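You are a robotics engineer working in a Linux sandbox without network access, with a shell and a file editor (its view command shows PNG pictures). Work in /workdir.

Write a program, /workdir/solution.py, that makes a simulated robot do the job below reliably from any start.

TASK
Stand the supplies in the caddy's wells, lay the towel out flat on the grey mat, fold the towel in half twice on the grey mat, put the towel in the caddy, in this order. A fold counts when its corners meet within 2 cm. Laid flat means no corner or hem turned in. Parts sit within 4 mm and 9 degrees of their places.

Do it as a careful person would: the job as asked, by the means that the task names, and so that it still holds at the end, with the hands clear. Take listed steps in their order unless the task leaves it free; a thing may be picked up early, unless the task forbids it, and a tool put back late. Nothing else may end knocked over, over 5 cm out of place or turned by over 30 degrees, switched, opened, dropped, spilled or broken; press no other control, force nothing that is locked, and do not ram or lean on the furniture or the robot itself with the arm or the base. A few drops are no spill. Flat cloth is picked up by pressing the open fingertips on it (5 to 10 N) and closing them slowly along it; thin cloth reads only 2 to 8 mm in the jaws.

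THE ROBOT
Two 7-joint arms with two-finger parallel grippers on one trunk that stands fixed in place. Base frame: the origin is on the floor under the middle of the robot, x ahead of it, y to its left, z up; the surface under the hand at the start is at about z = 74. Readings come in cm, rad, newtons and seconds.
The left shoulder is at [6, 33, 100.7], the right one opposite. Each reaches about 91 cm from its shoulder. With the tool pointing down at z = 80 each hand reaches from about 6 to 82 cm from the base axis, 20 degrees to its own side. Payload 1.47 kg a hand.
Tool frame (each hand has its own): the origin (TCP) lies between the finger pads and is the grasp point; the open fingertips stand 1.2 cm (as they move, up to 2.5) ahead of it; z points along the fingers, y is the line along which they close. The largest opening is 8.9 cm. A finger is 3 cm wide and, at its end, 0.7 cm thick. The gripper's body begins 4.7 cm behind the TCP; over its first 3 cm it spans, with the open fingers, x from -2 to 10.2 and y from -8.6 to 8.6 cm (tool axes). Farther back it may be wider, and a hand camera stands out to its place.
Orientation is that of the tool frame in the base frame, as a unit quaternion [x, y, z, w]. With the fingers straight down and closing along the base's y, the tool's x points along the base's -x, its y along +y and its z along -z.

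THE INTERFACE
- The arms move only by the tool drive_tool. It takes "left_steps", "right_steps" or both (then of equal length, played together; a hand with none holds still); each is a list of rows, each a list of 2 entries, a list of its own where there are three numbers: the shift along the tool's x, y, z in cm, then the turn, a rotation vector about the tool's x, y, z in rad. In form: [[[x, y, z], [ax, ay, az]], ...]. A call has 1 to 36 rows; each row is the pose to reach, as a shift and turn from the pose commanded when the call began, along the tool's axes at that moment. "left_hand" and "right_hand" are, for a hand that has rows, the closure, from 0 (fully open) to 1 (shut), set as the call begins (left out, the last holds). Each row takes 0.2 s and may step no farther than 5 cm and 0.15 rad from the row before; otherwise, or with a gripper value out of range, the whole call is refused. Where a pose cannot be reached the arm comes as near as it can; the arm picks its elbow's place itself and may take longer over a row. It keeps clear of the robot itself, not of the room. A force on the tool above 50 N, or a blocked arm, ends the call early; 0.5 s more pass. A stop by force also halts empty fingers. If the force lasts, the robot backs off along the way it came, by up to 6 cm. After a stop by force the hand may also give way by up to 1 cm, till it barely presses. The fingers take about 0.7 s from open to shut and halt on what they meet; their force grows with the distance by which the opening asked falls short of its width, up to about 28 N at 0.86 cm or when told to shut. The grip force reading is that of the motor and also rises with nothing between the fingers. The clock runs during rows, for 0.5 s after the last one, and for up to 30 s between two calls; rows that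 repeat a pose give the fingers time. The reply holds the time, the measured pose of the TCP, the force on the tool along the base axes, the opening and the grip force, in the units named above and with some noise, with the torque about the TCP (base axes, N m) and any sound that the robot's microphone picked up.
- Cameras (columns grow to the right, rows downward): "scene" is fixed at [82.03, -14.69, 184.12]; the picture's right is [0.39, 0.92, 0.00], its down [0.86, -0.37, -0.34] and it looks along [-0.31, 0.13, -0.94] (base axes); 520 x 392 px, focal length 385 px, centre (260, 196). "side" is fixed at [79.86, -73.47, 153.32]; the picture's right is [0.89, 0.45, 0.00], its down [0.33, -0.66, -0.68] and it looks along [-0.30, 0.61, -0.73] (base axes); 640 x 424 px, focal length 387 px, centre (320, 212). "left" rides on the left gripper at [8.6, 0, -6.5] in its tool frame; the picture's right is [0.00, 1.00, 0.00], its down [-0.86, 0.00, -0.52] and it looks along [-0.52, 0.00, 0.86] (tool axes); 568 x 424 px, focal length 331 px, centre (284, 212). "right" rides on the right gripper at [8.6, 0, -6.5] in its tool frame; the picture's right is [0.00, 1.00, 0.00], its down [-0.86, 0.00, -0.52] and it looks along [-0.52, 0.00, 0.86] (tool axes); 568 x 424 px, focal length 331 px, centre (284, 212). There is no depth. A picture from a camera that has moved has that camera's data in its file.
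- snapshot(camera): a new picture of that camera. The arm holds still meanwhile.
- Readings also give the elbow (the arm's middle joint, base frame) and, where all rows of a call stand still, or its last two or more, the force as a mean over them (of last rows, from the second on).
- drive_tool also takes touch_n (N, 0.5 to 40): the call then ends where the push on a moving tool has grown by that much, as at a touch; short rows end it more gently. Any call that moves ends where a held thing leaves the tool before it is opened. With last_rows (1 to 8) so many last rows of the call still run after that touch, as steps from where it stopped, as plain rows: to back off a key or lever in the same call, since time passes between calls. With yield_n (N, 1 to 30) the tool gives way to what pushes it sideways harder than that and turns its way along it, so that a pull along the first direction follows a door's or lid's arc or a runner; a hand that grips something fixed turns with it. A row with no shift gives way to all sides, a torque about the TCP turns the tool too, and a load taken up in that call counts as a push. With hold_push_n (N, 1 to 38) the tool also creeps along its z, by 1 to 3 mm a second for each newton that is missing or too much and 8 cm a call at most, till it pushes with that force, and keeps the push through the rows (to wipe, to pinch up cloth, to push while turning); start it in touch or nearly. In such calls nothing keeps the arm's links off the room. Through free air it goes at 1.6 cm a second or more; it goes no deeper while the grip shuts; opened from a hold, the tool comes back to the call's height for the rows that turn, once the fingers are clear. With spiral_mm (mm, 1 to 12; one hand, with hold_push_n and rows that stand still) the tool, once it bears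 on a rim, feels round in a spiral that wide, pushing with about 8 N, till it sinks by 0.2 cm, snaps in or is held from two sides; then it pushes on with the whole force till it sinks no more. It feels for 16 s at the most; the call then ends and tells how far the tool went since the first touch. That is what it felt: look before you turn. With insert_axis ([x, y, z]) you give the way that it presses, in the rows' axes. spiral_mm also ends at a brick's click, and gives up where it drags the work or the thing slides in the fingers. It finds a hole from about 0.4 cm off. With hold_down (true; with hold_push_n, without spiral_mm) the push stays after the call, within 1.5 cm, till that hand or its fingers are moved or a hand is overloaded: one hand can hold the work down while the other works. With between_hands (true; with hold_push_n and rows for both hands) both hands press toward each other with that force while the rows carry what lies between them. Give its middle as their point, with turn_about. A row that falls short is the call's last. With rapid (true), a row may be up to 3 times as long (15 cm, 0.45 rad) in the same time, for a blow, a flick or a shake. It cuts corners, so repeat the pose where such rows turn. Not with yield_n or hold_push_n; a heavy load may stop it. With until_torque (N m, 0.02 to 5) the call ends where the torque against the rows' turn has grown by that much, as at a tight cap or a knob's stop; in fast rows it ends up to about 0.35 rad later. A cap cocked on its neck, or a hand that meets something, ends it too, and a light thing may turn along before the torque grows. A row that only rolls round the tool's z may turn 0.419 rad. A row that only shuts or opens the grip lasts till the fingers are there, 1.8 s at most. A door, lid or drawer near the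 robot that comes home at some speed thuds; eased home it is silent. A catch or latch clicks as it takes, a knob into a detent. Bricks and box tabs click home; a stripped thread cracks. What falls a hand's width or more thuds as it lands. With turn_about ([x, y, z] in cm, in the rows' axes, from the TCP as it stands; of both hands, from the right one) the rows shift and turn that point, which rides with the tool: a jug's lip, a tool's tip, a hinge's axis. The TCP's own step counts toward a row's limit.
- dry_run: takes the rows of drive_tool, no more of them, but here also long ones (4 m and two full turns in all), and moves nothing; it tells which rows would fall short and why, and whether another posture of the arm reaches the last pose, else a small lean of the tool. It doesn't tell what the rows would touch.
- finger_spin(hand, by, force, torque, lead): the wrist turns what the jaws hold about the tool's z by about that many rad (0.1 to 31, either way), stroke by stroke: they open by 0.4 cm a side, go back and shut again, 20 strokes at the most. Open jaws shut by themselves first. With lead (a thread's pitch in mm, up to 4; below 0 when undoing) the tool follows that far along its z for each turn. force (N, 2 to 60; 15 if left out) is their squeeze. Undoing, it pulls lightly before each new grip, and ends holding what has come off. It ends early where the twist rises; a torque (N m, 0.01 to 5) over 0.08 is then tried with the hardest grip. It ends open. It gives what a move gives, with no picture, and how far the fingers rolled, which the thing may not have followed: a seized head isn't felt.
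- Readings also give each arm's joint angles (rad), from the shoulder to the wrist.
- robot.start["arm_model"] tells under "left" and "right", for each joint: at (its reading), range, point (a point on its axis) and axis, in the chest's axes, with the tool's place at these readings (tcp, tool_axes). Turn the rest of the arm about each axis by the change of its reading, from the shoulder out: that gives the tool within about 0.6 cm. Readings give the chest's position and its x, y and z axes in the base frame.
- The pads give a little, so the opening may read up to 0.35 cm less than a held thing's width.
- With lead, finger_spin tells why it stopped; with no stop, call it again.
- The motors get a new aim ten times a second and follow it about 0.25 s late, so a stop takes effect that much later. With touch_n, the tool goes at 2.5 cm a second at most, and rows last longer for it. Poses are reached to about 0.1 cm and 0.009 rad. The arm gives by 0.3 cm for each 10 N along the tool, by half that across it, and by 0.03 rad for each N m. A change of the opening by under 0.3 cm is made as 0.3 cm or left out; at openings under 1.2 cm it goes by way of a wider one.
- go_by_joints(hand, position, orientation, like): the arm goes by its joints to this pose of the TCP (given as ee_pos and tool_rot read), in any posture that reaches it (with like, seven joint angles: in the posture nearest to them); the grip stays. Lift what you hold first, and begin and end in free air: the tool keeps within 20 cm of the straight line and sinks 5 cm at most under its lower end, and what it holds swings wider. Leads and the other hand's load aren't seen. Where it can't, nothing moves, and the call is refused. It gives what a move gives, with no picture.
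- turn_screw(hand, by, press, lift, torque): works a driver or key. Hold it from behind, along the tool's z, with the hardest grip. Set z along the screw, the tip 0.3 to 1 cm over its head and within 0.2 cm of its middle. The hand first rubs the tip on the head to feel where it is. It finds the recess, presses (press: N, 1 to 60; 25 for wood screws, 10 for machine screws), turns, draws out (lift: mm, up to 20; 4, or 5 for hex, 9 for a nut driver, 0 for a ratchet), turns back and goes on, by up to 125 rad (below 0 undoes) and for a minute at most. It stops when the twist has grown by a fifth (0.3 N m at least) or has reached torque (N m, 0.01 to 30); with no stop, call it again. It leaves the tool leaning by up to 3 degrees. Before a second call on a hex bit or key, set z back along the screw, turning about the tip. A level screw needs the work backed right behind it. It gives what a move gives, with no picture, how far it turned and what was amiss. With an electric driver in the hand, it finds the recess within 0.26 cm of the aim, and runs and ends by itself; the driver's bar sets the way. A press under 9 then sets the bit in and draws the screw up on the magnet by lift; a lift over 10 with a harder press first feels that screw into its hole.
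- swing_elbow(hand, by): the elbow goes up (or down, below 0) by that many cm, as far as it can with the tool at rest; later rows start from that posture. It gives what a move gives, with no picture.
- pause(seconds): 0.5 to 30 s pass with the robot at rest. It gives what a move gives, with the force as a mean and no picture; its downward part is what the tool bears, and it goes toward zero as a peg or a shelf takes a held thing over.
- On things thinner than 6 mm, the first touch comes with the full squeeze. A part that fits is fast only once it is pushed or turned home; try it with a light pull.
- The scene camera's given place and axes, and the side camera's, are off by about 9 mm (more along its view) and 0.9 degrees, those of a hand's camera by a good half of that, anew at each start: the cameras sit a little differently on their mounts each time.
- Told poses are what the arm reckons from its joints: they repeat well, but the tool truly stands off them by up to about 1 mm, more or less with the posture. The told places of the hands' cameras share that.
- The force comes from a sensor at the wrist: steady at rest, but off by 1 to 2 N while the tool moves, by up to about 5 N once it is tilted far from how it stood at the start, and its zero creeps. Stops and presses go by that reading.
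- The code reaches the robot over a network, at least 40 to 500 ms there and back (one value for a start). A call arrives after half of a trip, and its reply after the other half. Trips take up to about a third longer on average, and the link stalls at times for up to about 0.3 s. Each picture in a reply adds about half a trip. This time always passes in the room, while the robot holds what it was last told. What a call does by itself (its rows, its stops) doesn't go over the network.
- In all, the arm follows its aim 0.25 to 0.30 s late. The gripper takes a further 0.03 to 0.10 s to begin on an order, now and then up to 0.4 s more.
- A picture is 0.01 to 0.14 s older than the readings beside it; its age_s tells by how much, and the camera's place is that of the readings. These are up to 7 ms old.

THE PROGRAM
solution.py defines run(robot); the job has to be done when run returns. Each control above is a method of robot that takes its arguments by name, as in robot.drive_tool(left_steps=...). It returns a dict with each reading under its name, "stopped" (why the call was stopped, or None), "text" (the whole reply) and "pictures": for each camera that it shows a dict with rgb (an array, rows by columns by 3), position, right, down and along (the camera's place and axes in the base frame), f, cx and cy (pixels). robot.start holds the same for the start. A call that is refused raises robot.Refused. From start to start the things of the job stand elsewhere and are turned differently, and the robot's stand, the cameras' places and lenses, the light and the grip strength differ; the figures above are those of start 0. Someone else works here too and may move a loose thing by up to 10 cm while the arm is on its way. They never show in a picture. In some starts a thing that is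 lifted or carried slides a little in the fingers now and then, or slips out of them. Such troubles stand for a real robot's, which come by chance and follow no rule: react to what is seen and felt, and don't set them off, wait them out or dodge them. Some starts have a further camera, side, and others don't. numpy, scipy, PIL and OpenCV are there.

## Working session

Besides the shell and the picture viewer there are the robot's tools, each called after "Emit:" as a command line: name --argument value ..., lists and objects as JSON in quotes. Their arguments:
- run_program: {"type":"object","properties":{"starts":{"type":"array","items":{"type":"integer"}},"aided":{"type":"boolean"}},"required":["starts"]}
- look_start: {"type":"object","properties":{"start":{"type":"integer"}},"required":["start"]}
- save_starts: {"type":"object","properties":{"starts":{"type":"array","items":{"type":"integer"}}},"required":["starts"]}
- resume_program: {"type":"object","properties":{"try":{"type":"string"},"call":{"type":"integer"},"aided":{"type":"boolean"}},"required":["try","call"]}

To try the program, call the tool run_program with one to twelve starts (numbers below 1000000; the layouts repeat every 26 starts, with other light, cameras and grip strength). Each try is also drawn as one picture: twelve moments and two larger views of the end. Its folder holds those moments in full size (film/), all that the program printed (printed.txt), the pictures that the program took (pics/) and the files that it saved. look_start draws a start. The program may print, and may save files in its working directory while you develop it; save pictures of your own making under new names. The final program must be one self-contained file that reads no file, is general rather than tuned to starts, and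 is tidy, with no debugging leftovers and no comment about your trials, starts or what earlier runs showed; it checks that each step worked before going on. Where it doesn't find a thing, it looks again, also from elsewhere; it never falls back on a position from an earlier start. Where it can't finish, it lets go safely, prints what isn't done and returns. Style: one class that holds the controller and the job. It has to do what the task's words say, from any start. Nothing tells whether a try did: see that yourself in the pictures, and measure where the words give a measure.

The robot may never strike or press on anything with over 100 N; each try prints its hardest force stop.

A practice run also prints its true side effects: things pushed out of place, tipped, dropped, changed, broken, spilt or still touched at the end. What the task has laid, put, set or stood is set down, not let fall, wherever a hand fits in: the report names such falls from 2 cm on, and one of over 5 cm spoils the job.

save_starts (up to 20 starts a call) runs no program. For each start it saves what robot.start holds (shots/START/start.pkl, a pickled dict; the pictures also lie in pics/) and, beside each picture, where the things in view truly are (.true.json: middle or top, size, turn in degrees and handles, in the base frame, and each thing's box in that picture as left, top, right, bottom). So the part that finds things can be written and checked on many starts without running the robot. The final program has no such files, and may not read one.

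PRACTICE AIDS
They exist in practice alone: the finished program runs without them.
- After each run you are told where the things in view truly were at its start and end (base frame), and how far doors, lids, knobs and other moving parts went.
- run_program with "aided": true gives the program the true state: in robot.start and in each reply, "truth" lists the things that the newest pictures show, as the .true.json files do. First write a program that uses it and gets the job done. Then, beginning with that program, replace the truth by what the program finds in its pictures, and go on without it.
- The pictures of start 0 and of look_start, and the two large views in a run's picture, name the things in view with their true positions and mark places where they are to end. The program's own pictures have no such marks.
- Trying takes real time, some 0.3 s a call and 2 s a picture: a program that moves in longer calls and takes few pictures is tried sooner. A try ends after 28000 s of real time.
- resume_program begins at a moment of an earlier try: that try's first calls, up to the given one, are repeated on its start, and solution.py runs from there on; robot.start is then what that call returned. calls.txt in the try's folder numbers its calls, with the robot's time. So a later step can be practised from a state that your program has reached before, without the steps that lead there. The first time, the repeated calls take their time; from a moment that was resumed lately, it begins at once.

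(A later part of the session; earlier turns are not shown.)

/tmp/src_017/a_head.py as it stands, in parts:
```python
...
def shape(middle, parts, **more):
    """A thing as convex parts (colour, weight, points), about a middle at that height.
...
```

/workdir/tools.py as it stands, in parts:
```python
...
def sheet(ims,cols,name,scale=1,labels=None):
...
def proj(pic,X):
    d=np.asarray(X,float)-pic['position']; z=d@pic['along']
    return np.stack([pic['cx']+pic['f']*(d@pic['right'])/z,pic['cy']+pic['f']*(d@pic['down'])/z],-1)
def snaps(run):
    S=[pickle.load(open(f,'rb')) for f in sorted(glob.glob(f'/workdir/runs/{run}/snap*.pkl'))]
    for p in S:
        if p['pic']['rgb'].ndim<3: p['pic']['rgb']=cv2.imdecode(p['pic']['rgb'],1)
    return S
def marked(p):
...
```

Emit:
run_program --starts '[0,2,4,7,13,20,24,5]' --aided true

```text
start 0: the program ran to its end; ended at 1601 s after 769 calls; force stops 0; side effects: ts tee was pushed out of place; picture: runs/018_start0/film.png
truly, at the start (base frame, cm): receiver battery middle [64.0, 25.1, 76.8], turned 75.0 degrees; shaft oiler middle [28.4, 35.4, 78.1], turned 17.0 degrees; spares case middle [64.1, 32.2, 76.3], turned 20.0 degrees; grease pot middle [38.4, 31.7, 76.3], turned -125.0 degrees; cell tester middle [39.4, 38.0, 77.2], turned 135.0 degrees; towel middle [72.2, 8.9, 76.3], its own corners [[72.8, 16.6, 74.3], [65.0, 8.6, 74.4], [67.0, -4.0, 74.5], [77.6, 17.6, 76.1]], 23% lying open; grey mat top [49.0, -24.2, 74.0], turned 90.0 degrees; caddy top [39.5, 10.4, 74.4], turned 90.0 degrees; pond caddy middle [39.5, 13.8, 75.5], turned -90.0 degrees; knurled nut middle [33.5, 51.0, 74.9], turned -90.0 degrees; scrap tray middle [50.5, 51.0, 75.5], turned -90.0 degrees; chipped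 propeller middle [33.5, 58.0, 75.3], turned -90.0 degrees
truly, at the end (base frame, cm): receiver battery middle [64.0, 25.1, 76.8], turned 75.0 degrees; shaft oiler middle [28.4, 35.4, 78.1], turned 17.0 degrees; spares case middle [64.1, 32.2, 76.3], turned 20.0 degrees; grease pot middle [38.4, 31.7, 76.3], turned -125.0 degrees; cell tester middle [39.4, 38.0, 77.2], turned 135.0 degrees; towel middle [53.5, -8.4, 75.4], its own corners [[65.2, -1.0, 75.5], [64.5, 0.1, 74.7], [64.0, -1.3, 74.3], [45.4, -5.8, 74.4]], 28% lying open; grey mat top [49.0, -24.2, 74.0], turned 90.0 degrees; caddy top [39.5, 10.3, 74.4], turned 90.0 degrees; chipped propeller middle [33.5, 58.0, 75.3], turned -90.0 degrees; knurled nut middle [33.5, 51.0, 74.9], turned -90.0 degrees; knurled nut middle [33.5, 65.0, 74.9], turned -90.0 degrees; spinner nut middle [33.5, 71.0, 75.2], turned -90.0 degrees
23 S 100 t=188 [ 1.39 -0.61]
 f1 [-1.   0.7  0.9] [-0.3  1.3  0.5] [40.4 16.  40.8 14.7]
 f2 2 -1.1,0.5,0.9 -0.4,-0.6,1.4 0.1,-2.4,1.8 R3.1 [20.9 16.3 20.7 15.8]
  edge 0.68 hang R4.5 -> -1.1,16.0,0.3 -0.4,15.9,0.7 0.2,13.9,1.3 R16.0
  diag 1.03 hang R4.6 -> 7.7,21.0,0.5 9.4,21.2,1.2 9.7,18.6,0.8 R23.2
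  tip 0.73 hang R12.6 -> 8.3,10.0,0.3 9.2,10.5,0.9 10.3,7.3,0.3 R14.0
26 drop 33 drop 36 S 81 drop 42 drop 45 S! drop 28 drop 33 S 47 drop 62 drop 45 S 100 T 99 A 100 t=1409 [0.03 0.24]
 f1 [-0.1  0.7  0.6] [0.4 0.7 1.1] [39.9 16.2 40.5 15.7]
 f2 0 -0.2,-0.1,1.0 0.1,-0.4,1.5 -0.5,-1.8,2.1 R1.9 [20.1 16.2 20.5 16. ]
  diag 1.08 hang R1.9 -> 0.5,0.5,0.7 0.0,1.4,1.3 0.1,-0.2,2.3 R1.6
  tip 0.73 hang R9.8 -> 18.6,3.7,0.3 18.6,4.5,0.8 18.9,2.5,1.6 R19.1
  edge 0.68 hang R19.1 -> 18.6,4.5,0.3 19.1,5.9,0.7 19.8,4.8,1.5 R20.4
[] t=1601

start 2: the program ran to its end; ended at 951 s after 404 calls; force stops 0; side effects: none; picture: runs/018_start2/film.png
truly, at the start (base frame, cm): receiver battery middle [76.0, 39.2, 76.8], turned -83.0 degrees; shaft oiler middle [67.6, 34.7, 78.1], turned -96.0 degrees; spares case middle [47.7, 38.1, 76.3], turned -75.0 degrees; grease pot middle [33.8, 40.3, 76.3], turned 155.0 degrees; cell tester middle [57.7, 42.8, 77.2], turned 2.0 degrees; towel middle [73.2, 16.3, 76.4], its own corners [[77.3, 22.8, 74.3], [66.5, 19.3, 74.4], [63.7, 6.1, 74.5], [80.6, 22.1, 76.0]], 22% lying open; grey mat top [54.0, -19.2, 74.0], turned 90.0 degrees; caddy top [44.5, 15.4, 74.4], turned 90.0 degrees; knurled nut middle [38.5, 56.0, 74.9], turned -90.0 degrees; pond caddy middle [44.5, 18.8, 75.5], turned -90.0 degrees; chipped propeller middle [38.5, 63.0, 75.3], turned -90.0 degrees; scrap tray middle [55.5, 56.0, 75.5], turned -90.0 degrees; knurled nut middle [38.5, 70.0, 74.9], turned -90.0 degrees
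truly, at the end (base frame, cm): receiver battery middle [76.0, 39.2, 76.8], turned -83.0 degrees; shaft oiler middle [67.6, 34.7, 78.1], turned -96.0 degrees; spares case middle [47.7, 38.1, 76.3], turned -75.0 degrees; grease pot middle [33.8, 40.3, 76.3], turned 155.0 degrees; cell tester middle [57.7, 42.8, 77.2], turned 2.0 degrees; towel middle [60.8, -4.5, 75.4], its own corners [[67.5, 8.5, 74.3], [69.1, 6.4, 75.0], [67.7, 6.3, 75.6], [67.0, -15.1, 75.1]], 28% lying open; grey mat top [54.0, -19.2, 74.0], turned 90.0 degrees; caddy top [44.5, 15.4, 74.4], turned 90.0 degrees; knurled nut middle [38.5, 56.0, 74.9], turned -90.0 degrees; chipped propeller middle [38.5, 63.0, 75.3], turned -90.0 degrees; knurled nut middle [38.5, 70.0, 74.9], turned -90.0 degrees; spinner nut middle [38.5, 76.0, 75.2], turned -90.0 degrees
22 S 97 T 100 t=267 [ 1.45 -0.8 ]
 f1 [-0.3  0.1  1. ] [0.4 0.9 0.3] [40.2 15.6 40.5 15.1]
 f2 0 -0.4,0.0,0.9 -0.3,0.0,1.5 -0.8,-1.3,2.1 R1.5 [19.6 16.3 20.6 15.7]
  edge 1.52 hang R6.2 -> -2.3,14.5,0.3 -2.7,16.1,0.3 -2.7,15.2,1.3 R16.3
  diag 0.95 hang R5.1 -> 6.3,14.7,0.3 7.5,17.6,0.3 7.8,16.3,0.8 R19.1
  tip 0.42 hang R20.5 -> 8.7,14.3,0.3 8.2,19.5,0.9 9.3,18.6,0.3 R21.2
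29 drop 32 drop 33 S 94 T 100 t=735 [ 2.23 -0.45]
 f1 [-0.8  0.3  0.9] [-0.6  1.2  1.3] [40.7 15.6 40.6 14.7]
 f2 1 -1.0,-0.8,0.9 -1.4,-0.5,1.4 -0.2,-3.1,2.6 R3.1 [20.1 16.4 21.3 15.7]
  diag 0.84 hang R2.8 -> 0.8,-2.2,0.7 0.2,-1.3,1.5 1.2,-3.2,1.6 R3.4
  tip 0.72 hang R3.3 -> 0.8,-2.6,0.6 0.3,-1.5,1.3 1.5,-3.6,2.0 R3.9
  edge 0.72 hang R5.9 -> 1.6,-2.1,1.0 0.2,-2.2,1.6 -0.5,-23.6,1.1 R23.6
[] t=950

start 4: the program ran to its end; ended at 1273 s after 651 calls; force stops 0; side effects: none; picture: runs/018_start4/film.png
truly, at the start (base frame, cm): receiver battery middle [51.9, 15.3, 76.8], turned 88.0 degrees; shaft oiler middle [34.5, 15.3, 78.1], turned -85.0 degrees; spares case middle [60.3, 6.3, 76.3], turned 66.0 degrees; grease pot middle [45.4, 13.5, 76.3], turned -109.0 degrees; cell tester middle [67.3, 11.6, 77.2], turned -161.0 degrees; towel middle [65.1, -12.9, 76.4], its own corners [[68.7, -5.7, 74.3], [58.6, -10.6, 74.4], [56.5, -23.7, 74.4], [71.7, -6.3, 76.7]], 22% lying open; grey mat top [49.0, -44.2, 74.0], turned 90.0 degrees; caddy top [39.5, -9.6, 74.4], turned 90.0 degrees; propeller nozzle middle [36.5, 64.0, 75.8], turned -90.0 degrees; spinner nut middle [33.5, 51.0, 75.2], turned -90.0 degrees; knurled nut middle [33.5, 45.0, 74.9], turned -90.0 degrees; chipped propeller middle [33.5, 38.0, 75.3], turned -90.0 degrees; pond caddy middle [39.5, -6.2, 75.5], turned -90.0 degrees; knurled nut middle [33.5, 31.0, 74.9], turned -90.0 degrees; scrap tray middle [50.5, 31.0, 75.5], turned -90.0 degrees; leaflet middle [75.4, 48.0, 87.3], turned -90.0 degrees
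truly, at the end (base frame, cm): receiver battery middle [51.9, 15.3, 76.8], turned 88.0 degrees; shaft oiler middle [34.5, 15.3, 78.1], turned -85.0 degrees; spares case middle [60.3, 6.3, 76.3], turned 66.0 degrees; grease pot middle [45.4, 13.5, 76.3], turned -109.0 degrees; cell tester middle [67.3, 11.6, 77.2], turned -161.0 degrees; towel middle [49.2, -33.8, 76.0], its own corners [[60.8, -23.9, 74.3], [61.0, -26.2, 75.5], [42.5, -32.4, 74.3], [58.7, -28.7, 74.3]], 26% lying open; grey mat top [49.0, -44.2, 74.0], turned 90.0 degrees; caddy top [39.5, -9.6, 74.4], turned 90.0 degrees
22 S 83 T 100 t=231 [ 1.98 -0.9 ]
 f1 [-0.7  0.6  0.9] [-0.1  1.3  0.9] [40.3 15.5 40.7 15.1]
 f2 0 -0.8,0.2,1.0 -0.6,-0.5,1.5 -0.3,-1.6,2.1 R1.9 [20.2 16.4 20.3 15.8]
  tip 0.68 hang R2.0 -> 15.4,14.2,0.3 16.1,13.6,0.9 16.6,12.5,1.7 R21.1
  edge 0.59 hang R10.6 -> 12.1,13.7,0.3 13.3,13.4,0.8 14.0,13.0,1.5 R19.1
  diag 1.08 hang R9.7 -> 17.3,10.9,0.5 20.5,12.1,0.6 20.7,12.0,1.7 R23.9
27 drop 35 drop 34 drop 57 drop 43 S! drop 33 drop 35 drop 44 S 58 drop 22 drop 49 S 95 T 99 t=1123 [ 1.35 -0.42]
 f1 [-0.6  0.4  0.7] [-0.1  1.1  0.7] [40.2 15.5 40.1 15. ]
 f2 1 -0.9,-0.1,0.9 -0.8,-0.2,1.6 -0.9,-2.0,2.1 R2.2 [20.  16.4 20.2 15.7]
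  edge 1.27 hang R3.8 -> -3.4,18.4,0.3 -3.0,18.7,0.9 -2.4,17.0,1.4 R18.9
  diag 1.08 hang R5.7 -> 14.5,6.7,0.3 15.5,8.5,0.3 15.9,6.6,0.7 R17.7
  tip 0.73 hang R21.0 -> 16.2,3.7,0.3 18.3,8.5,0.3 18.5,6.2,1.5 R20.2
['short', 'short', 'short', 'short', 'short', 'short', 'short', 'short', 'short', 'short', 'short', 'short', 'short'] t=1273

start 7: the program crashed; ended at 2176 s after 1071 calls; force stops 0; side effects: ts tee was pushed out of place; picture: runs/018_start7/film.png
truly, at the start (base frame, cm): receiver battery middle [57.0, 22.2, 76.8], turned -72.0 degrees; shaft oiler middle [34.0, 35.7, 78.1], turned -135.0 degrees; spares case middle [58.0, 32.8, 76.3], turned 22.0 degrees; grease pot middle [43.8, 34.8, 76.3], turned -130.0 degrees; cell tester middle [67.5, 32.3, 77.2], turned -138.0 degrees; towel middle [63.7, 4.8, 76.4], its own corners [[64.8, 12.0, 74.3], [56.4, 5.0, 74.4], [58.0, -8.3, 74.3], [69.1, 13.3, 77.1]], 24% lying open; grey mat top [49.0, -24.2, 74.0], turned 90.0 degrees; caddy top [39.5, 10.4, 74.4], turned 90.0 degrees; pond caddy middle [39.5, 13.8, 75.5], turned -90.0 degrees; knurled nut middle [33.5, 51.0, 74.9], turned -90.0 degrees; scrap tray middle [50.5, 51.0, 75.5], turned -90.0 degrees; chipped propeller middle [33.5, 58.0, 75.3], turned -90.0 degrees
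truly, at the end (base frame, cm): receiver battery middle [57.0, 22.2, 76.8], turned -72.0 degrees; shaft oiler middle [34.0, 35.7, 78.1], turned -135.0 degrees; spares case middle [58.0, 32.8, 76.3], turned 22.0 degrees; grease pot middle [43.8, 34.8, 76.3], turned -130.0 degrees; cell tester middle [67.5, 32.3, 77.2], turned -138.0 degrees; towel middle [49.7, -23.4, 75.3], its own corners [[64.2, -3.4, 74.3], [33.5, -6.2, 74.8], [33.3, -42.1, 74.3], [65.0, -43.1, 74.3]], 94% lying open; grey mat top [49.0, -24.2, 74.0], turned 90.0 degrees; caddy top [39.5, 10.4, 74.4], turned 90.0 degrees; chipped propeller middle [33.5, 58.0, 75.3], turned -90.0 degrees; knurled nut middle [33.5, 51.0, 74.9], turned -90.0 degrees; knurled nut middle [33.5, 65.0, 74.9], turned -90.0 degrees; teal t-shirt middle [43.5, -17.5, 75.8], its own corners (two of the hem, then the upper outer ends) [[49.7, -14.3, 76.4], [36.6, -7.9, 74.2], [42.0, -24.9, 74.5], [46.6, -33.3, 74.3]], the middle of its top edge [44.4, -20.5, 74.1], 23% lying open; spinner nut middle [33.5, 71.0, 75.2], turned -90.0 degrees
Traceback (most recent call last):
  File "solution.py", line 1194, in run
    flat=j.spread(pts); print(*out,f't={j.now["t"]:.0f}',flat.local.mean(0)-j.bed); out.clear()
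  File "solution.py", line 1140, in w
    try: r = f(s, *a, **kw)
             ~^^^^^^^^^^^^^
  File "solution.py", line 1041, in spread
    raise RuntimeError("the towel does not lie flat on the mat")
RuntimeError: the towel does not lie flat on the mat

start 13: the program ran to its end; ended at 728 s after 387 calls; force stops 0; side effects: none; picture: runs/018_start13/film.png
truly, at the start (base frame, cm): receiver battery middle [73.6, 62.5, 76.8], turned -60.0 degrees; shaft oiler middle [46.2, 71.8, 78.1], turned 27.0 degrees; spares case middle [64.6, 73.1, 76.3], turned -6.0 degrees; grease pot middle [30.2, 72.4, 76.3], turned 103.0 degrees; cell tester middle [59.6, 66.3, 77.2], turned -99.0 degrees; towel middle [71.0, 46.9, 76.4], its own corners [[73.5, 54.3, 74.3], [63.8, 48.2, 74.4], [63.7, 35.4, 74.4], [78.1, 54.2, 76.5]], 23% lying open; grey mat top [49.0, 15.8, 74.0], turned 90.0 degrees; caddy top [39.5, 50.4, 74.4], turned 90.0 degrees; teal t-shirt middle [47.6, -18.2, 76.6], its own corners (two of the hem, then the upper outer ends) [[42.5, -28.5, 74.2], [40.8, -11.2, 74.7], [46.5, -14.1, 74.1], [47.2, -22.8, 74.1]], the middle of its top edge [48.9, -11.3, 75.1], 22% lying open; knurled nut middle [33.5, 91.0, 74.9], turned -90.0 degrees; pond caddy middle [39.5, 53.8, 75.5], turned -90.0 degrees
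truly, at the end (base frame, cm): receiver battery middle [73.6, 62.5, 76.8], turned -60.0 degrees; shaft oiler middle [46.2, 71.8, 78.1], turned 27.0 degrees; spares case middle [64.6, 73.1, 76.3], turned -6.0 degrees; grease pot middle [30.2, 72.4, 76.3], turned 103.0 degrees; cell tester middle [59.6, 66.3, 77.2], turned -99.0 degrees; towel middle [54.3, 31.9, 75.9], its own corners [[66.1, 39.7, 74.8], [67.0, 37.7, 74.3], [56.9, 23.8, 74.3], [65.3, 38.6, 74.3]], 28% lying open; grey mat top [49.0, 15.8, 74.0], turned 90.0 degrees; caddy top [39.5, 50.4, 74.4], turned 90.0 degrees; folded teal t-shirt middle [45.0, -44.7, 77.1], turned -89.0 degrees; folded teal t-shirt middle [46.0, -44.3, 75.0], turned -91.0 degrees
23 S 53 S 85 T 99 t=328 [ 0.75 -1.5 ]
 f1 [0.  0.3 0.7] [0.1 1.  0.8] [39.8 15.6 40.1 15.5]
 f2 1 0.0,0.0,0.9 -1.3,1.8,1.6 -0.5,-0.2,3.3 R2.2 [20.  14.8 21.1 16.1]
  diag 1.25 hang R9.5 -> 21.9,13.2,0.3 21.6,15.1,1.7 22.1,14.4,2.3 R26.4
  tip 0.64 hang R23.8 -> 16.6,17.1,0.9 22.8,15.7,0.4 23.9,14.4,1.0 R27.9
  edge 0.55 hang R23.8 -> 16.4,17.5,1.2 22.7,15.7,0.4 24.3,15.2,1.2 R28.7
29 S 100 t=585 [0.96 0.36]
 f1 [-0.6  0.9  0.4] [0.1 0.9 0.3] [40.  15.4 40.8 15.5]
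 f2 2 -0.5,0.4,0.8 -0.9,1.2,1.3 -0.5,-0.5,2.0 R1.7 [19.7 15.2 21.2 16.1]
  tip 0.81 hang R1.4 -> -0.1,1.1,0.7 0.1,1.9,1.3 0.5,0.2,2.0 R1.9
  edge 0.72 hang R3.6 -> -1.0,15.7,0.3 -0.7,16.0,0.9 0.0,15.3,1.2 R16.0
  diag 0.87 hang R8.3 -> 8.4,14.8,0.3 9.2,15.9,0.8 10.1,13.9,0.3 R18.4
[] t=728

start 20: the program ran to its end; ended at 543 s after 275 calls; force stops 1, the hardest at 50 N; side effects: none; picture: runs/018_start20/film.png
truly, at the start (base frame, cm): receiver battery middle [62.4, 5.2, 76.8], turned 92.0 degrees; shaft oiler middle [29.1, 2.7, 78.1], turned -62.0 degrees; spares case middle [55.0, 3.0, 76.3], turned -164.0 degrees; grease pot middle [39.8, 5.1, 76.3], turned 91.0 degrees; cell tester middle [46.9, 2.3, 77.2], turned 133.0 degrees; towel middle [68.8, -21.1, 76.4], its own corners [[70.8, -13.6, 74.3], [61.6, -20.3, 74.5], [61.8, -33.4, 74.6], [75.1, -13.4, 76.4]], 22% lying open; grey mat top [49.0, -54.2, 74.0], turned 90.0 degrees; caddy top [39.5, -19.6, 74.4], turned 90.0 degrees; pond caddy middle [39.5, -16.2, 75.5], turned -90.0 degrees; scrap tray middle [50.5, 21.0, 75.5], turned -90.0 degrees; knurled nut middle [33.5, 21.0, 74.9], turned -90.0 degrees; chipped propeller middle [33.5, 28.0, 75.3], turned -90.0 degrees
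truly, at the end (base frame, cm): receiver battery middle [62.4, 5.2, 76.8], turned 92.0 degrees; shaft oiler middle [29.1, 2.7, 78.1], turned -62.0 degrees; spares case middle [55.0, 3.0, 76.3], turned -164.0 degrees; grease pot middle [39.8, 5.1, 76.3], turned 91.0 degrees; cell tester middle [46.9, 2.3, 77.2], turned 133.0 degrees; towel middle [43.1, -38.4, 75.8], its own corners [[55.2, -29.8, 74.3], [56.0, -33.0, 74.3], [38.2, -39.4, 74.3], [52.5, -34.8, 74.3]], 27% lying open; grey mat top [49.0, -54.2, 74.0], turned 90.0 degrees; caddy top [39.0, -17.2, 74.4], turned 85.0 degrees
22 drop 41 S 99 T 100 drop 100 T 100 t=375 [-0.1   0.63]
 f1 [0.1 0.4 1.2] [0.3 1.  0.6] [40.6 15.5 40.5 15.5]
 f2 2 0.0,-0.3,1.0 -0.4,0.2,1.5 -0.9,-1.7,2.3 R2.0 [19.5 16.1 21.1 15.7]
  edge 1.56 hang R4.4 -> -2.6,18.3,0.3 -2.5,19.4,0.6 -2.6,17.4,1.7 R19.6
  diag 1.04 hang R7.0 -> 14.0,9.6,0.7 15.9,10.6,1.3 16.4,8.3,0.7 R19.1
  tip 0.47 hang R19.6 -> 14.3,4.6,0.3 17.0,9.6,0.3 17.8,6.4,0.3 R19.5
['short', 'short', 'short', 'short'] t=543

start 24: the program ran to its end; ended at 1643 s after 771 calls; force stops 0; side effects: none; picture: runs/018_start24/film.png
truly, at the start (base frame, cm): receiver battery middle [42.6, 68.4, 76.8], turned 73.0 degrees; shaft oiler middle [68.6, 69.6, 78.1], turned 29.0 degrees; spares case middle [51.7, 69.2, 76.3], turned -165.0 degrees; grease pot middle [32.8, 69.9, 76.3], turned -82.0 degrees; cell tester middle [64.8, 60.4, 77.2], turned -27.0 degrees; towel middle [71.5, 43.2, 76.4], its own corners [[75.4, 49.6, 74.5], [64.8, 45.9, 74.4], [62.1, 32.8, 74.4], [79.5, 48.7, 76.0]], 23% lying open; grey mat top [54.0, 10.8, 74.0], turned 90.0 degrees; caddy top [44.5, 45.4, 74.4], turned 90.0 degrees; knurled nut middle [38.5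, 86.0, 74.9], turned -90.0 degrees; teal t-shirt middle [52.6, -23.3, 76.6], its own corners (two of the hem, then the upper outer ends) [[47.4, -33.5, 74.2], [45.8, -16.2, 74.7], [51.5, -19.2, 74.1], [52.2, -27.8, 74.1]], the middle of its top edge [53.9, -16.3, 75.1], 22% lying open; chipped propeller middle [38.5, 93.0, 75.3], turned -90.0 degrees
truly, at the end (base frame, cm): receiver battery middle [42.6, 68.4, 76.8], turned 73.0 degrees; shaft oiler middle [68.6, 69.6, 78.1], turned 29.0 degrees; spares case middle [51.7, 69.2, 76.3], turned -165.0 degrees; grease pot middle [32.8, 69.9, 76.3], turned -82.0 degrees; cell tester middle [64.8, 60.4, 77.2], turned -27.0 degrees; towel middle [61.2, 26.6, 76.0], its own corners [[70.2, 31.6, 77.8], [70.5, 32.9, 76.2], [71.9, 32.0, 74.6], [71.4, 29.1, 74.3]], 23% lying open; grey mat top [54.0, 10.8, 74.0], turned 90.0 degrees; caddy top [43.7, 44.6, 74.4], turned 87.0 degrees; folded teal t-shirt middle [50.0, -49.7, 77.1], turned -89.0 degrees
23 S 100 T 100 t=243 [ 1.71 -0.61]
 f1 [-0.3  0.4  0.9] [0.  0.6 0.8] [40.6 15.5 40.4 15.9]
 f2 1 -0.3,0.3,1.0 -1.0,1.0,1.3 -1.2,0.3,2.0 R1.4 [19.4 16.1 21.  16.5]
  diag 1.01 hang R3.3 -> 10.5,11.0,1.1 10.2,11.6,1.2 12.5,9.8,3.7 R15.9
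  tip 0.92 hang R11.0 -> 9.9,9.5,0.4 7.8,10.4,1.4 11.1,8.8,1.3 R14.2
  edge 1.08 hang R11.0 -> 10.0,7.2,0.3 6.9,9.7,1.3 10.2,8.9,0.9 R13.5
28 drop 28 drop 33 drop 38 drop 45 drop 39 drop 40 drop 58 S 43 drop 55 drop 59 S 48 drop 32 drop 42 S! drop 21 S 88 T 100 t=1480 [0.8  1.34]
 f1 [0.2 0.3 0.6] [0.2 0.6 1.4] [40.3 15.8 40.1 15.7]
 f2 2 0.1,0.2,0.9 -1.2,0.1,1.5 -1.4,-2.0,2.1 R2.7 [20.2 15.6 20.9 16.2]
  tip 0.85 hang R1.2 -> 0.0,0.6,1.2 -1.7,1.0,1.7 -1.6,-1.2,2.3 R2.4
  edge 1.01 hang R3.8 -> -0.7,1.5,0.7 -2.5,1.6,1.4 -2.1,-0.9,2.2 R3.0
  diag 1.04 hang R3.4 -> 0.5,2.9,0.6 -0.9,3.8,2.2 -1.2,2.5,3.8 R3.9
[] t=1642

start 5: the program ran to its end; ended at 648 s after 327 calls; force stops 0; side effects: none; picture: runs/018_start5/film.png
truly, at the start (base frame, cm): receiver battery middle [66.0, 37.4, 76.8], turned -122.0 degrees; shaft oiler middle [55.4, 36.6, 78.1], turned -3.0 degrees; spares case middle [75.8, 36.1, 76.3], turned -61.0 degrees; grease pot middle [38.9, 42.7, 76.3], turned -134.0 degrees; cell tester middle [58.3, 46.6, 77.2], turned -137.0 degrees; towel middle [66.3, 13.8, 76.4], its own corners [[70.7, 19.5, 74.3], [59.7, 17.2, 74.4], [55.3, 4.7, 74.6], [74.3, 19.0, 75.9]], 23% lying open; grey mat top [49.0, -14.2, 74.0], turned 90.0 degrees; caddy top [39.5, 20.4, 74.4], turned 90.0 degrees; pond caddy middle [39.5, 23.8, 75.5], turned -90.0 degrees; knurled nut middle [33.5, 61.0, 74.9], turned -90.0 degrees; scrap tray middle [50.5, 61.0, 75.5], turned -90.0 degrees
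truly, at the end (base frame, cm): receiver battery middle [66.0, 37.4, 76.8], turned -122.0 degrees; shaft oiler middle [55.4, 36.6, 78.1], turned -3.0 degrees; spares case middle [75.8, 36.1, 76.3], turned -61.0 degrees; grease pot middle [38.9, 42.7, 76.3], turned -134.0 degrees; cell tester middle [58.3, 46.6, 77.2], turned -137.0 degrees; towel middle [53.8, -3.8, 75.7], its own corners [[57.7, -10.6, 76.0], [64.7, 6.8, 74.3], [64.9, -3.8, 74.3], [64.4, -1.4, 74.5]], 28% lying open; grey mat top [49.0, -14.2, 74.0], turned 90.0 degrees; caddy top [39.5, 20.4, 74.4], turned 90.0 degrees; knurled nut middle [33.5, 61.0, 74.9], turned -90.0 degrees
23 S 84 S 55 S 87 T 100 t=464 [ 1.65 -0.41]
 f1 [-0.6  0.5  1. ] [-0.1  1.1  0.4] [40.5 15.8 40.8 15. ]
 f2 1 -0.6,-0.2,0.9 -1.3,3.1,0.4 -0.9,1.2,1.8 R3.4 [20.1 16.4 21.9 15.7]
  diag 0.79 hang R2.3 -> 0.4,-0.4,1.7 0.5,3.2,0.7 0.6,2.1,2.5 R3.6
  tip 0.43 hang R20.7 -> -0.5,2.3,0.6 -2.3,10.8,0.5 -0.1,10.3,0.3 R11.0
  edge 0.29 hang R11.8 -> -0.5,2.4,0.5 -7.2,-6.8,2.0 -0.2,10.6,0.3 R18.8
[] t=648
```

```bash
cd /workdir && python3 - <<'E'
from tools import *
ims=[];lab=[]
for st,ks in ((0,(0,3)),(2,(0,3)),(4,(0,3)),(13,(0,3)),(20,(0,)),(24,(0,3)),(5,(0,))):
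    S=snaps(f'018_start{st}')
    idx=[i for i,p in enumerate(S) if 'side_snap' in p['tag']]
    for k in ks:
        i=idx[k]; p=S[i]; C=np.array(p['truth']['towel']['own_corners']); c=C[np.argmax(C[:,2])]-[0,0,11]
        u=proj(p['pic'],c).astype(int); im=np.pad(marked(p),((100,100),(100,100),(0,0)))[u[1]+20:u[1]+180,u[0]+20:u[0]+180]
        if im.shape[:2]!=(160,160): im=np.zeros((160,160,3),np.uint8)
        row=[cv2.resize(im,(300,300),interpolation=cv2.INTER_CUBIC),cv2.resize(marked(S[i+1])[:,72:496],(300,300),interpolation=cv2.INTER_AREA)]
        j=[n for n in range(i+2,len(S)) if 'survey' in S[n]['tag']][0]
        row.append(cv2.resize(marked(S[j])[20:320,134:434],(300,300)))
        ims.append(np.hstack(row)); lab.append(f'{st}/{i}')
sheet(ims,2,'v/a.png',0.9,lab)
E
```

```text
(no output)
```

View /workdir/v/a.png

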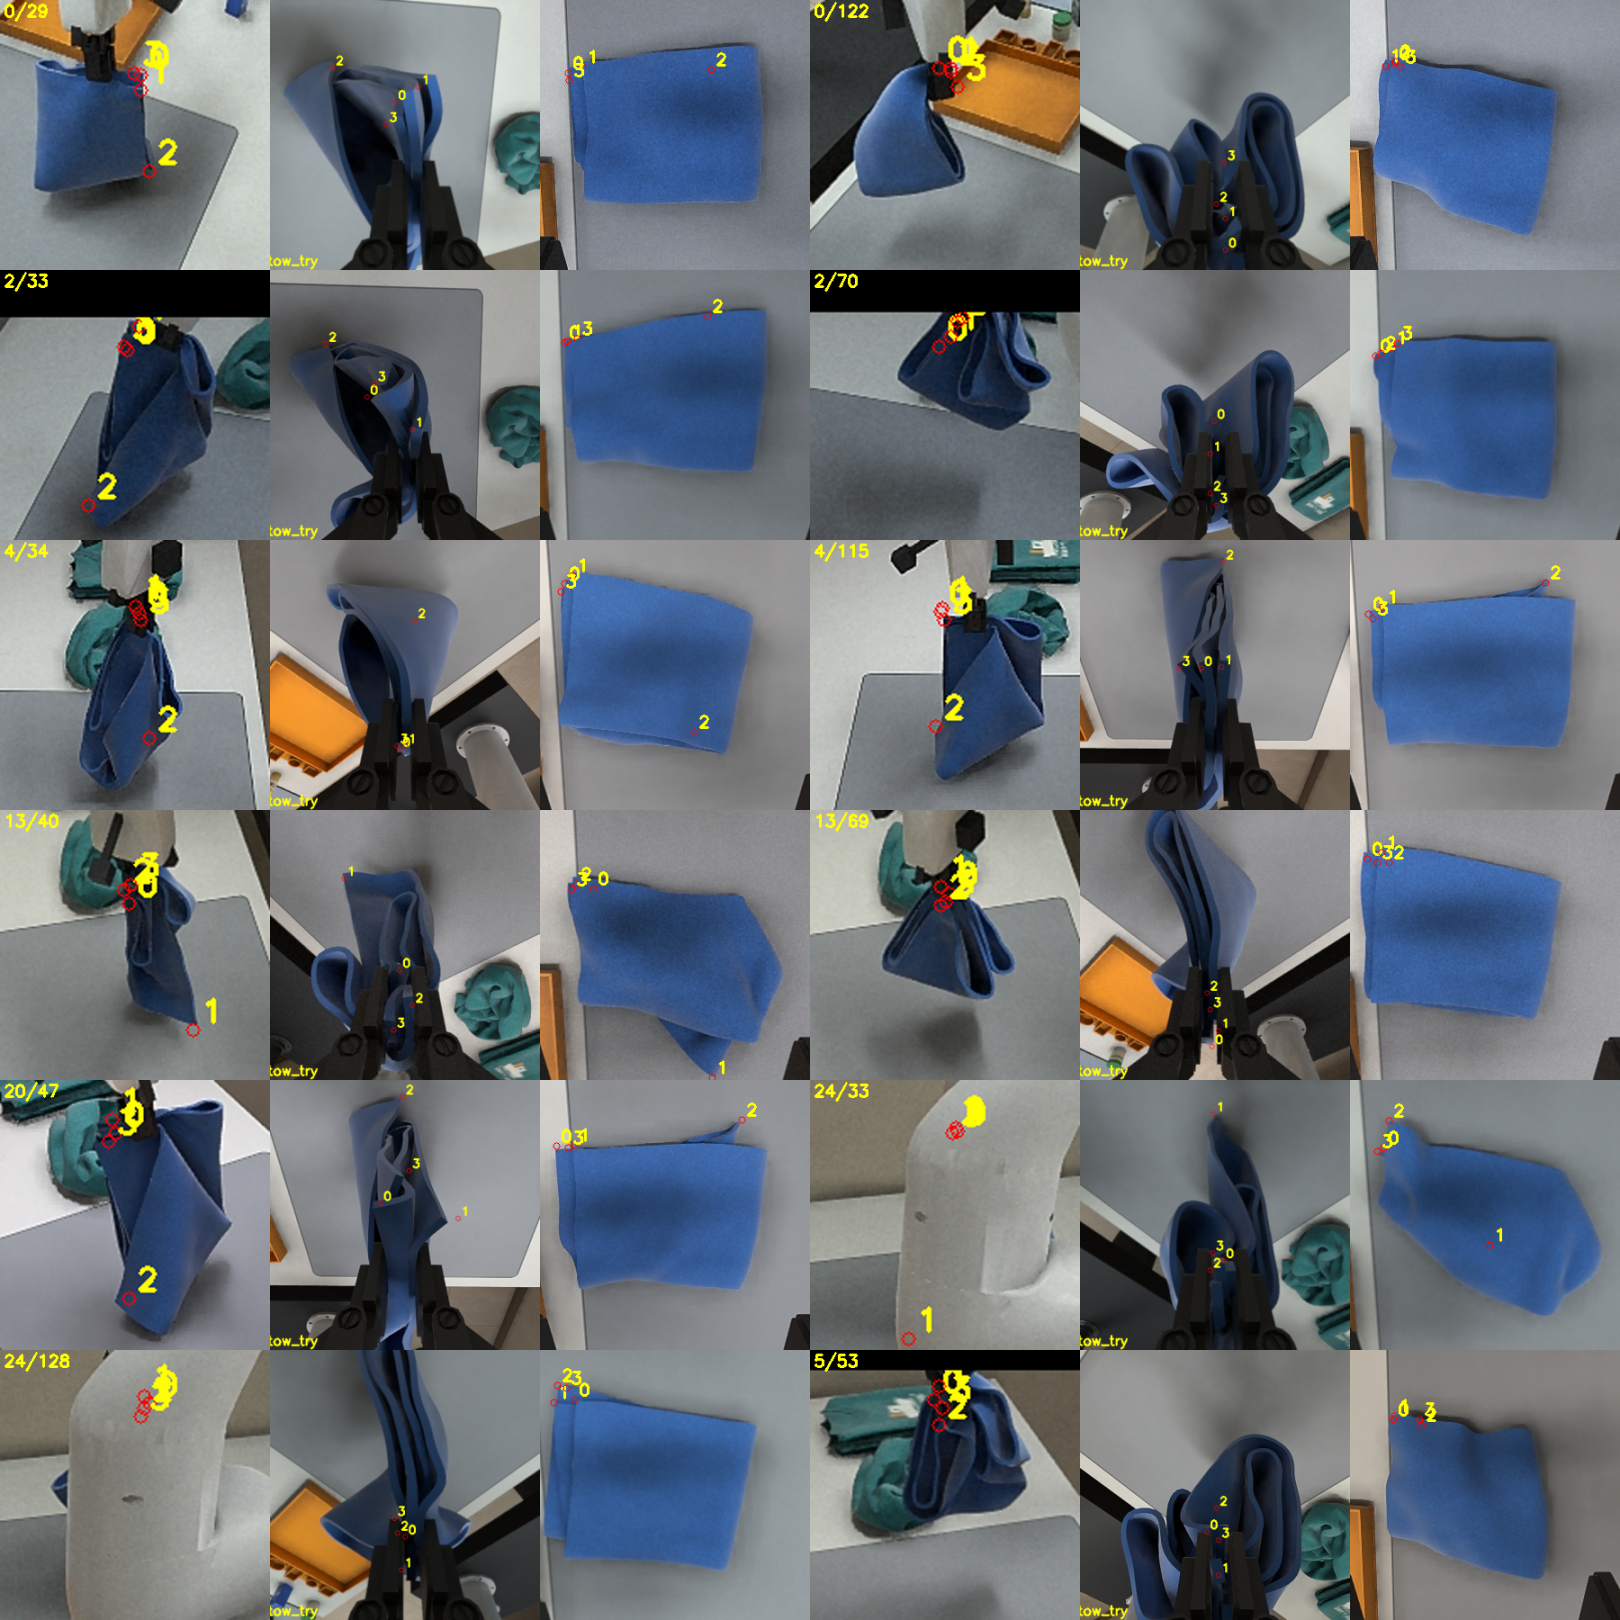

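```bash
cd /workdir && for s in 0 2 13 24 5; do echo "== $s"; grep -B1 -A4 "o=7.50" runs/018_start$s/log.txt | cut -c1-105 | head -14 | awk '{print $1,$5,$8,$9,$10,$11,$12,$13,$14,$15,$16,$17}' | tr '\n' ';' | sed 's/drive//g' ; echo; done; grep -E "^ {0,1}[<>](find|lay|drop)|<stretch|<take_corner False|<spot_corner None|SNAP.*survey" runs/018_start7/log.txt | cut -c1-150 | head -70
```

```text
== 0
 o=None>8.89 -0.89 3.99 0. -0. ] F [-0.8 0.2 3.8] q; o=7.50>7.48 -0.42 3.99 -0. -0.01] F [ 0.8 -1.6 4.6] q; o=6>6.05 -0.08 3.99 -0. -0.01] F [-0.4 -1.4 5.4] q [; o=4>3.96 0.26 3.99 -0. -0. ] F [ 0.2 -0.4 4.3]; o=0>1.03 0.34 3.99 -0. -0. ] F [ 0.2 -0.6 3.7]; o=None>1.03 2.76 3.99 -0. -0. ] F [-0.4 -0.2 -0.3] q;--           ; o=None>8.89 -1.11 3.9 0. -0. ] F [-0.6 0.3 4.3] q; o=7.50>7.48 -0.66 3.9 -0.01 0.01] F [-0.9 0.4 5.5] q [; o=6>5.83 -0.23 3.9 -0. -0. ] F [-1.3 0.5 4.1] q; o=4>4.0 0.07 3.9 0. 0. ] F [-1.3 0.6 4.7] q; o=0>1.08 0.05 3.9 0. 0. ] F [-0.6 -0.2 3.7] q; o=None>1.08 2.76 3.9 -0. -0. ] F [-0.3 -0.6 -0.4] q;
== 2
 o=None>8.89 -0.76 4. 0.01 -0. ] F [0.9 0.5 3.3] q; o=7.50>7.6 -0.49 4. 0.01 -0.01] F [1. 0. 4.2] q [; o=6>5.81 -0.06 4. 0.01 -0.01] F [ 2.6 -1.4 6.6] q; o=4>3.95 0.25 4. 0.01 -0.01] F [ 1.8 -1.6 4.9] q; o=0>0.99 0.33 4. 0.01 -0. ] F [ 1.8 -0.7 4.4]; o=None>0.95 2.66 4. 0.01 0. ] F [ 0.1 0.3 -0.8];--           ; o=None>8.89 -1.22 4. 0. 0. ] F [0.4 0.4 1.5] q; o=7.50>7.41 -0.7 4. 0. 0. ] F [-1.5 1.3 5.8] q; o=6>6.04 -0.37 4. 0. -0. ] F [-0.1 0.6 4.2] q; o=4>3.88 -0.02 4. 0. 0. ] F [-1.4 0.9 4.5] q; o=0>0.84 0.05 4. 0. 0. ] F [-0.3 0.2 3.5] q; o=None>0.84 2.85 4. 0. 0. ] F [-0.2 0.2 -0.9] q;
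== 13
 o=None>8.93 -0.24 4.11 0.01 0. ] F [0.1 0.2 3.5] q; o=7.50>7.45 0.13 4.11 0.02 -0.01] F [ 1.7 -1.4 6.4] q; o=6>5.68 0.59 4.11 0.01 -0.01] F [ 2.1 -1.1 6.4] q; o=4>3.68 0.93 4.11 0.01 0. ] F [ 1.8 -0.8 5.5]; o=0>1.33 1.07 4.11 0.01 0. ] F [ 1.1 -0.9 4.1]; o=None>1.25 2.69 4.11 0. 0. ] F [-0.6 -0.3 0.2] q;--           ; o=None>8.87 -0.84 3.78 0. -0.01] F [-0.8 0. 3.4] q [-0.2; o=7.50>7.57 -0.42 3.77 0.01 -0.01] F [ 0.9 -1.3 5.1] q; o=6>5.71 0.04 3.76 0.01 -0.01] F [ 0.6 -2. 5.7] q; o=4>3.97 0.34 3.77 0. -0. ] F [ 0.4 -1.6 5.; o=0>0.93 0.45 3.77 0. -0. ] F [ 0. -0.6 4.; o=None>0.87 2.72 3.77 -0. 0. ] F [-0.9 -0.2 0.3] q;
== 24
 o=None>8.87 -0.21 3.96 0. 0. ] F [-0.1 0.3 3.3] q; o=7.50>7.63 0.12 3.97 -0.01 -0. ] F [-1.5 1.8 5.7] q; o=6>5.8 0.62 3.96 -0. 0. ] F [-1.1 2. 5.2] q; o=4>3.92 0.91 3.96 -0. 0. ] F [-1. 1.9 5.1] q; o=0>1.01 1.03 3.97 0. 0. ] F [0.4 0.7 3.4] q; o=None>1.01 2.7 3.97 -0. -0. ] F [-0.2 -0.1 -0.5] q;--           ; o=None>8.87 -0.89 3.89 0. -0. ] F [-0.9 0.3 3.8] q; o=7.50>7.4 -0.38 3.89 0.01 -0. ] F [-0.1 0.2 5.2] q; o=6>5.63 0.06 3.88 0.01 -0. ] F [1.2 0. 5.1] q; o=4>4.0 0.29 3.88 0.01 -0. ] F [0.2 0.3 4.7] q; o=0>1.08 0.41 3.88 0.01 -0. ] F [1.5 0.1 3.8] q; o=None>1.04 2.69 3.88 -0. 0. ] F [ 0.2 -0.1 -0.5];
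== 5
 o=None>8.93 -0.97 3.98 0. 0. ] F [0.6 0.5 3.4] q; o=7.50>7.56 -0.55 3.99 0.01 -0.01] F [ 1.8 -1.3 5.6] q; o=6>6.0 -0.15 3.99 0.01 -0.01] F [ 1.9 -1.9 6.4] q; o=4>3.96 0.2 3.99 0.01 -0.01] F [ 1.3 -1.7 5.4] q; o=0>0.79 0.31 3.99 0.01 0. ] F [ 1.2 -1.4 4.; o=None>0.79 2.64 3.99 0. 0.01] F [-0.2 -0.5 -0.4] q [-0.1;
 SNAP 12 left run/survey wall=97 [15.7 35.8  0.3  7.3 28.8  0.4  8.9 15.5  0.3 20.  37.1  3.1] 0.24
 >find_diagonal array(491, 2)
   SNAP 14 right find_diagonal/survey wall=218 [  9.3 -13.    0.3   5.5 -17.3   0.3 -19.4  13.    0.6   1.1  -1.8   0.3] 0.45
 <find_diagonal False
 >drop_towel
 <drop_towel None
  SNAP 15 right spread/survey wall=222 [  9.3 -13.    0.3   5.5 -17.3   0.3 -19.4  13.    0.6   1.1  -1.8   0.3] 0.45
 >find_diagonal array(589, 2)
   SNAP 17 right find_diagonal/survey wall=334 [  2.   -5.6   3.4 -18.5  13.4   3.2   4.9 -14.6   1.6  10.5 -10.2   0.3] 0.45
 <find_diagonal False
 >drop_towel
 <drop_towel None
  SNAP 18 right spread/survey wall=337 [  2.   -5.6   3.4 -18.5  13.4   3.2   4.9 -14.6   1.6  10.5 -10.2   0.3] 0.45
 >find_diagonal array(660, 2)
   SNAP 20 right find_diagonal/survey wall=457 [  1.5  -4.4   0.8 -18.1  15.3   2.9   7.8 -11.5   2.2  13.  -11.1   0.3] 0.47
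 <find_diagonal False
 >drop_towel
 <drop_towel None
  SNAP 21 right spread/survey wall=460 [  1.5  -4.4   0.8 -18.1  15.3   2.9   7.8 -11.5   2.2  13.  -11.1   0.3] 0.47
 >find_diagonal array(669, 2)
   SNAP 23 right find_diagonal/survey wall=569 [  1.2  -7.8   2.4 -17.6  14.6   3.1   6.7 -13.4   2.3  13.8 -12.8   0.4] 0.45
 <find_diagonal True
 >find_long_hem
  <stretch 48.96
 <find_long_hem False
 >drop_towel
 <drop_towel None
  SNAP 27 right spread/survey wall=776 [  7.9  14.5   0.3 -23.1   9.5   0.8  12.4   4.2   0.3  14.  -23.7   1.3] 0.57
 >find_diagonal array(777, 2)
   SNAP 29 right find_diagonal/survey wall=851 [  6.4  -0.3   1.  -18.5  13.9   1.4  -1.8  -5.7   0.3  16.3 -19.5   0.7] 0.51
 <find_diagonal True
 >find_long_hem
  <stretch 49.18
 <find_long_hem False
 >drop_towel
 <drop_towel None
  SNAP 33 right spread/survey wall=1009 [  9.9  13.3   0.3 -20.9  10.2   1.6  11.9  -1.    0.3  14.2 -24.6   0.8] 0.58
 >find_diagonal array(773, 2)
   SNAP 35 right find_diagonal/survey wall=1082 [  6.4   2.    1.  -18.2  14.3   1.4   1.4  -7.1   0.3  16.9 -17.8   1.7] 0.57
 <find_diagonal True
 >find_long_hem
  <stretch 49.60
 <find_long_hem True
 >lay False True
  <stretch 36.06
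 <lay True
  SNAP 40 right spread/survey wall=1418 [  6.   -8.4   0.3  10.3  18.7   1.2  16.3 -18.3   0.3 -12.7 -20.    3.5] 0.44
 >find_diagonal array(763, 2)
   SNAP 42 right find_diagonal/survey wall=1507 [-11.8  -0.8   1.8 -16.7  14.9   0.8   1.5  -9.1   0.3  14.2 -13.5   0.3] 0.48
 <find_diagonal True
 >find_long_hem
  <stretch 44.71
   <spot_corner None
  <take_corner False
 <find_long_hem False
 >drop_towel
 <drop_towel None
  SNAP 47 right spread/survey wall=1717 [  8.1  18.4   0.3 -21.   10.1   1.4  12.6  -5.3   0.3  19.4 -18.5   1. ] 0.7
 >lay True False
  <stretch 40.05
 <lay True
  SNAP 50 right spread/survey wall=1900 [ 11.7   4.6   0.4 -14.3  20.    0.9  -2.5 -16.6   0.3  -9.4 -28.4   1.4] 0.66
  SNAP 51 right spread/survey wall=1903 [ 11.7   4.6   0.4 -14.3  20.    0.9  -2.5 -16.6   0.3  -9.4 -28.4   1.4] 0.66
 >lay False False
  <stretch 39.79
 <lay True
  SNAP 54 right spread/survey wall=2086 [-12.9   6.3   0.3  13.8  20.    2.3  -2.4 -15.8   1.3   6.  -27.9   3.1] 0.64
 >lay True False
  <stretch 36.62
 <lay True
```

```bash
cd /workdir && python3 - <<'E'
from tools import *
S=snaps('018_start7'); idx=[i for i,p in enumerate(S) if 'survey' in p['tag'] or 'long_hem' in p['tag']][:30]
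sheet([marked(S[i]) for i in idx],6,'v/a.png',0.48,[f'{i}' for i in idx])
E
```

```text
(no output)
```

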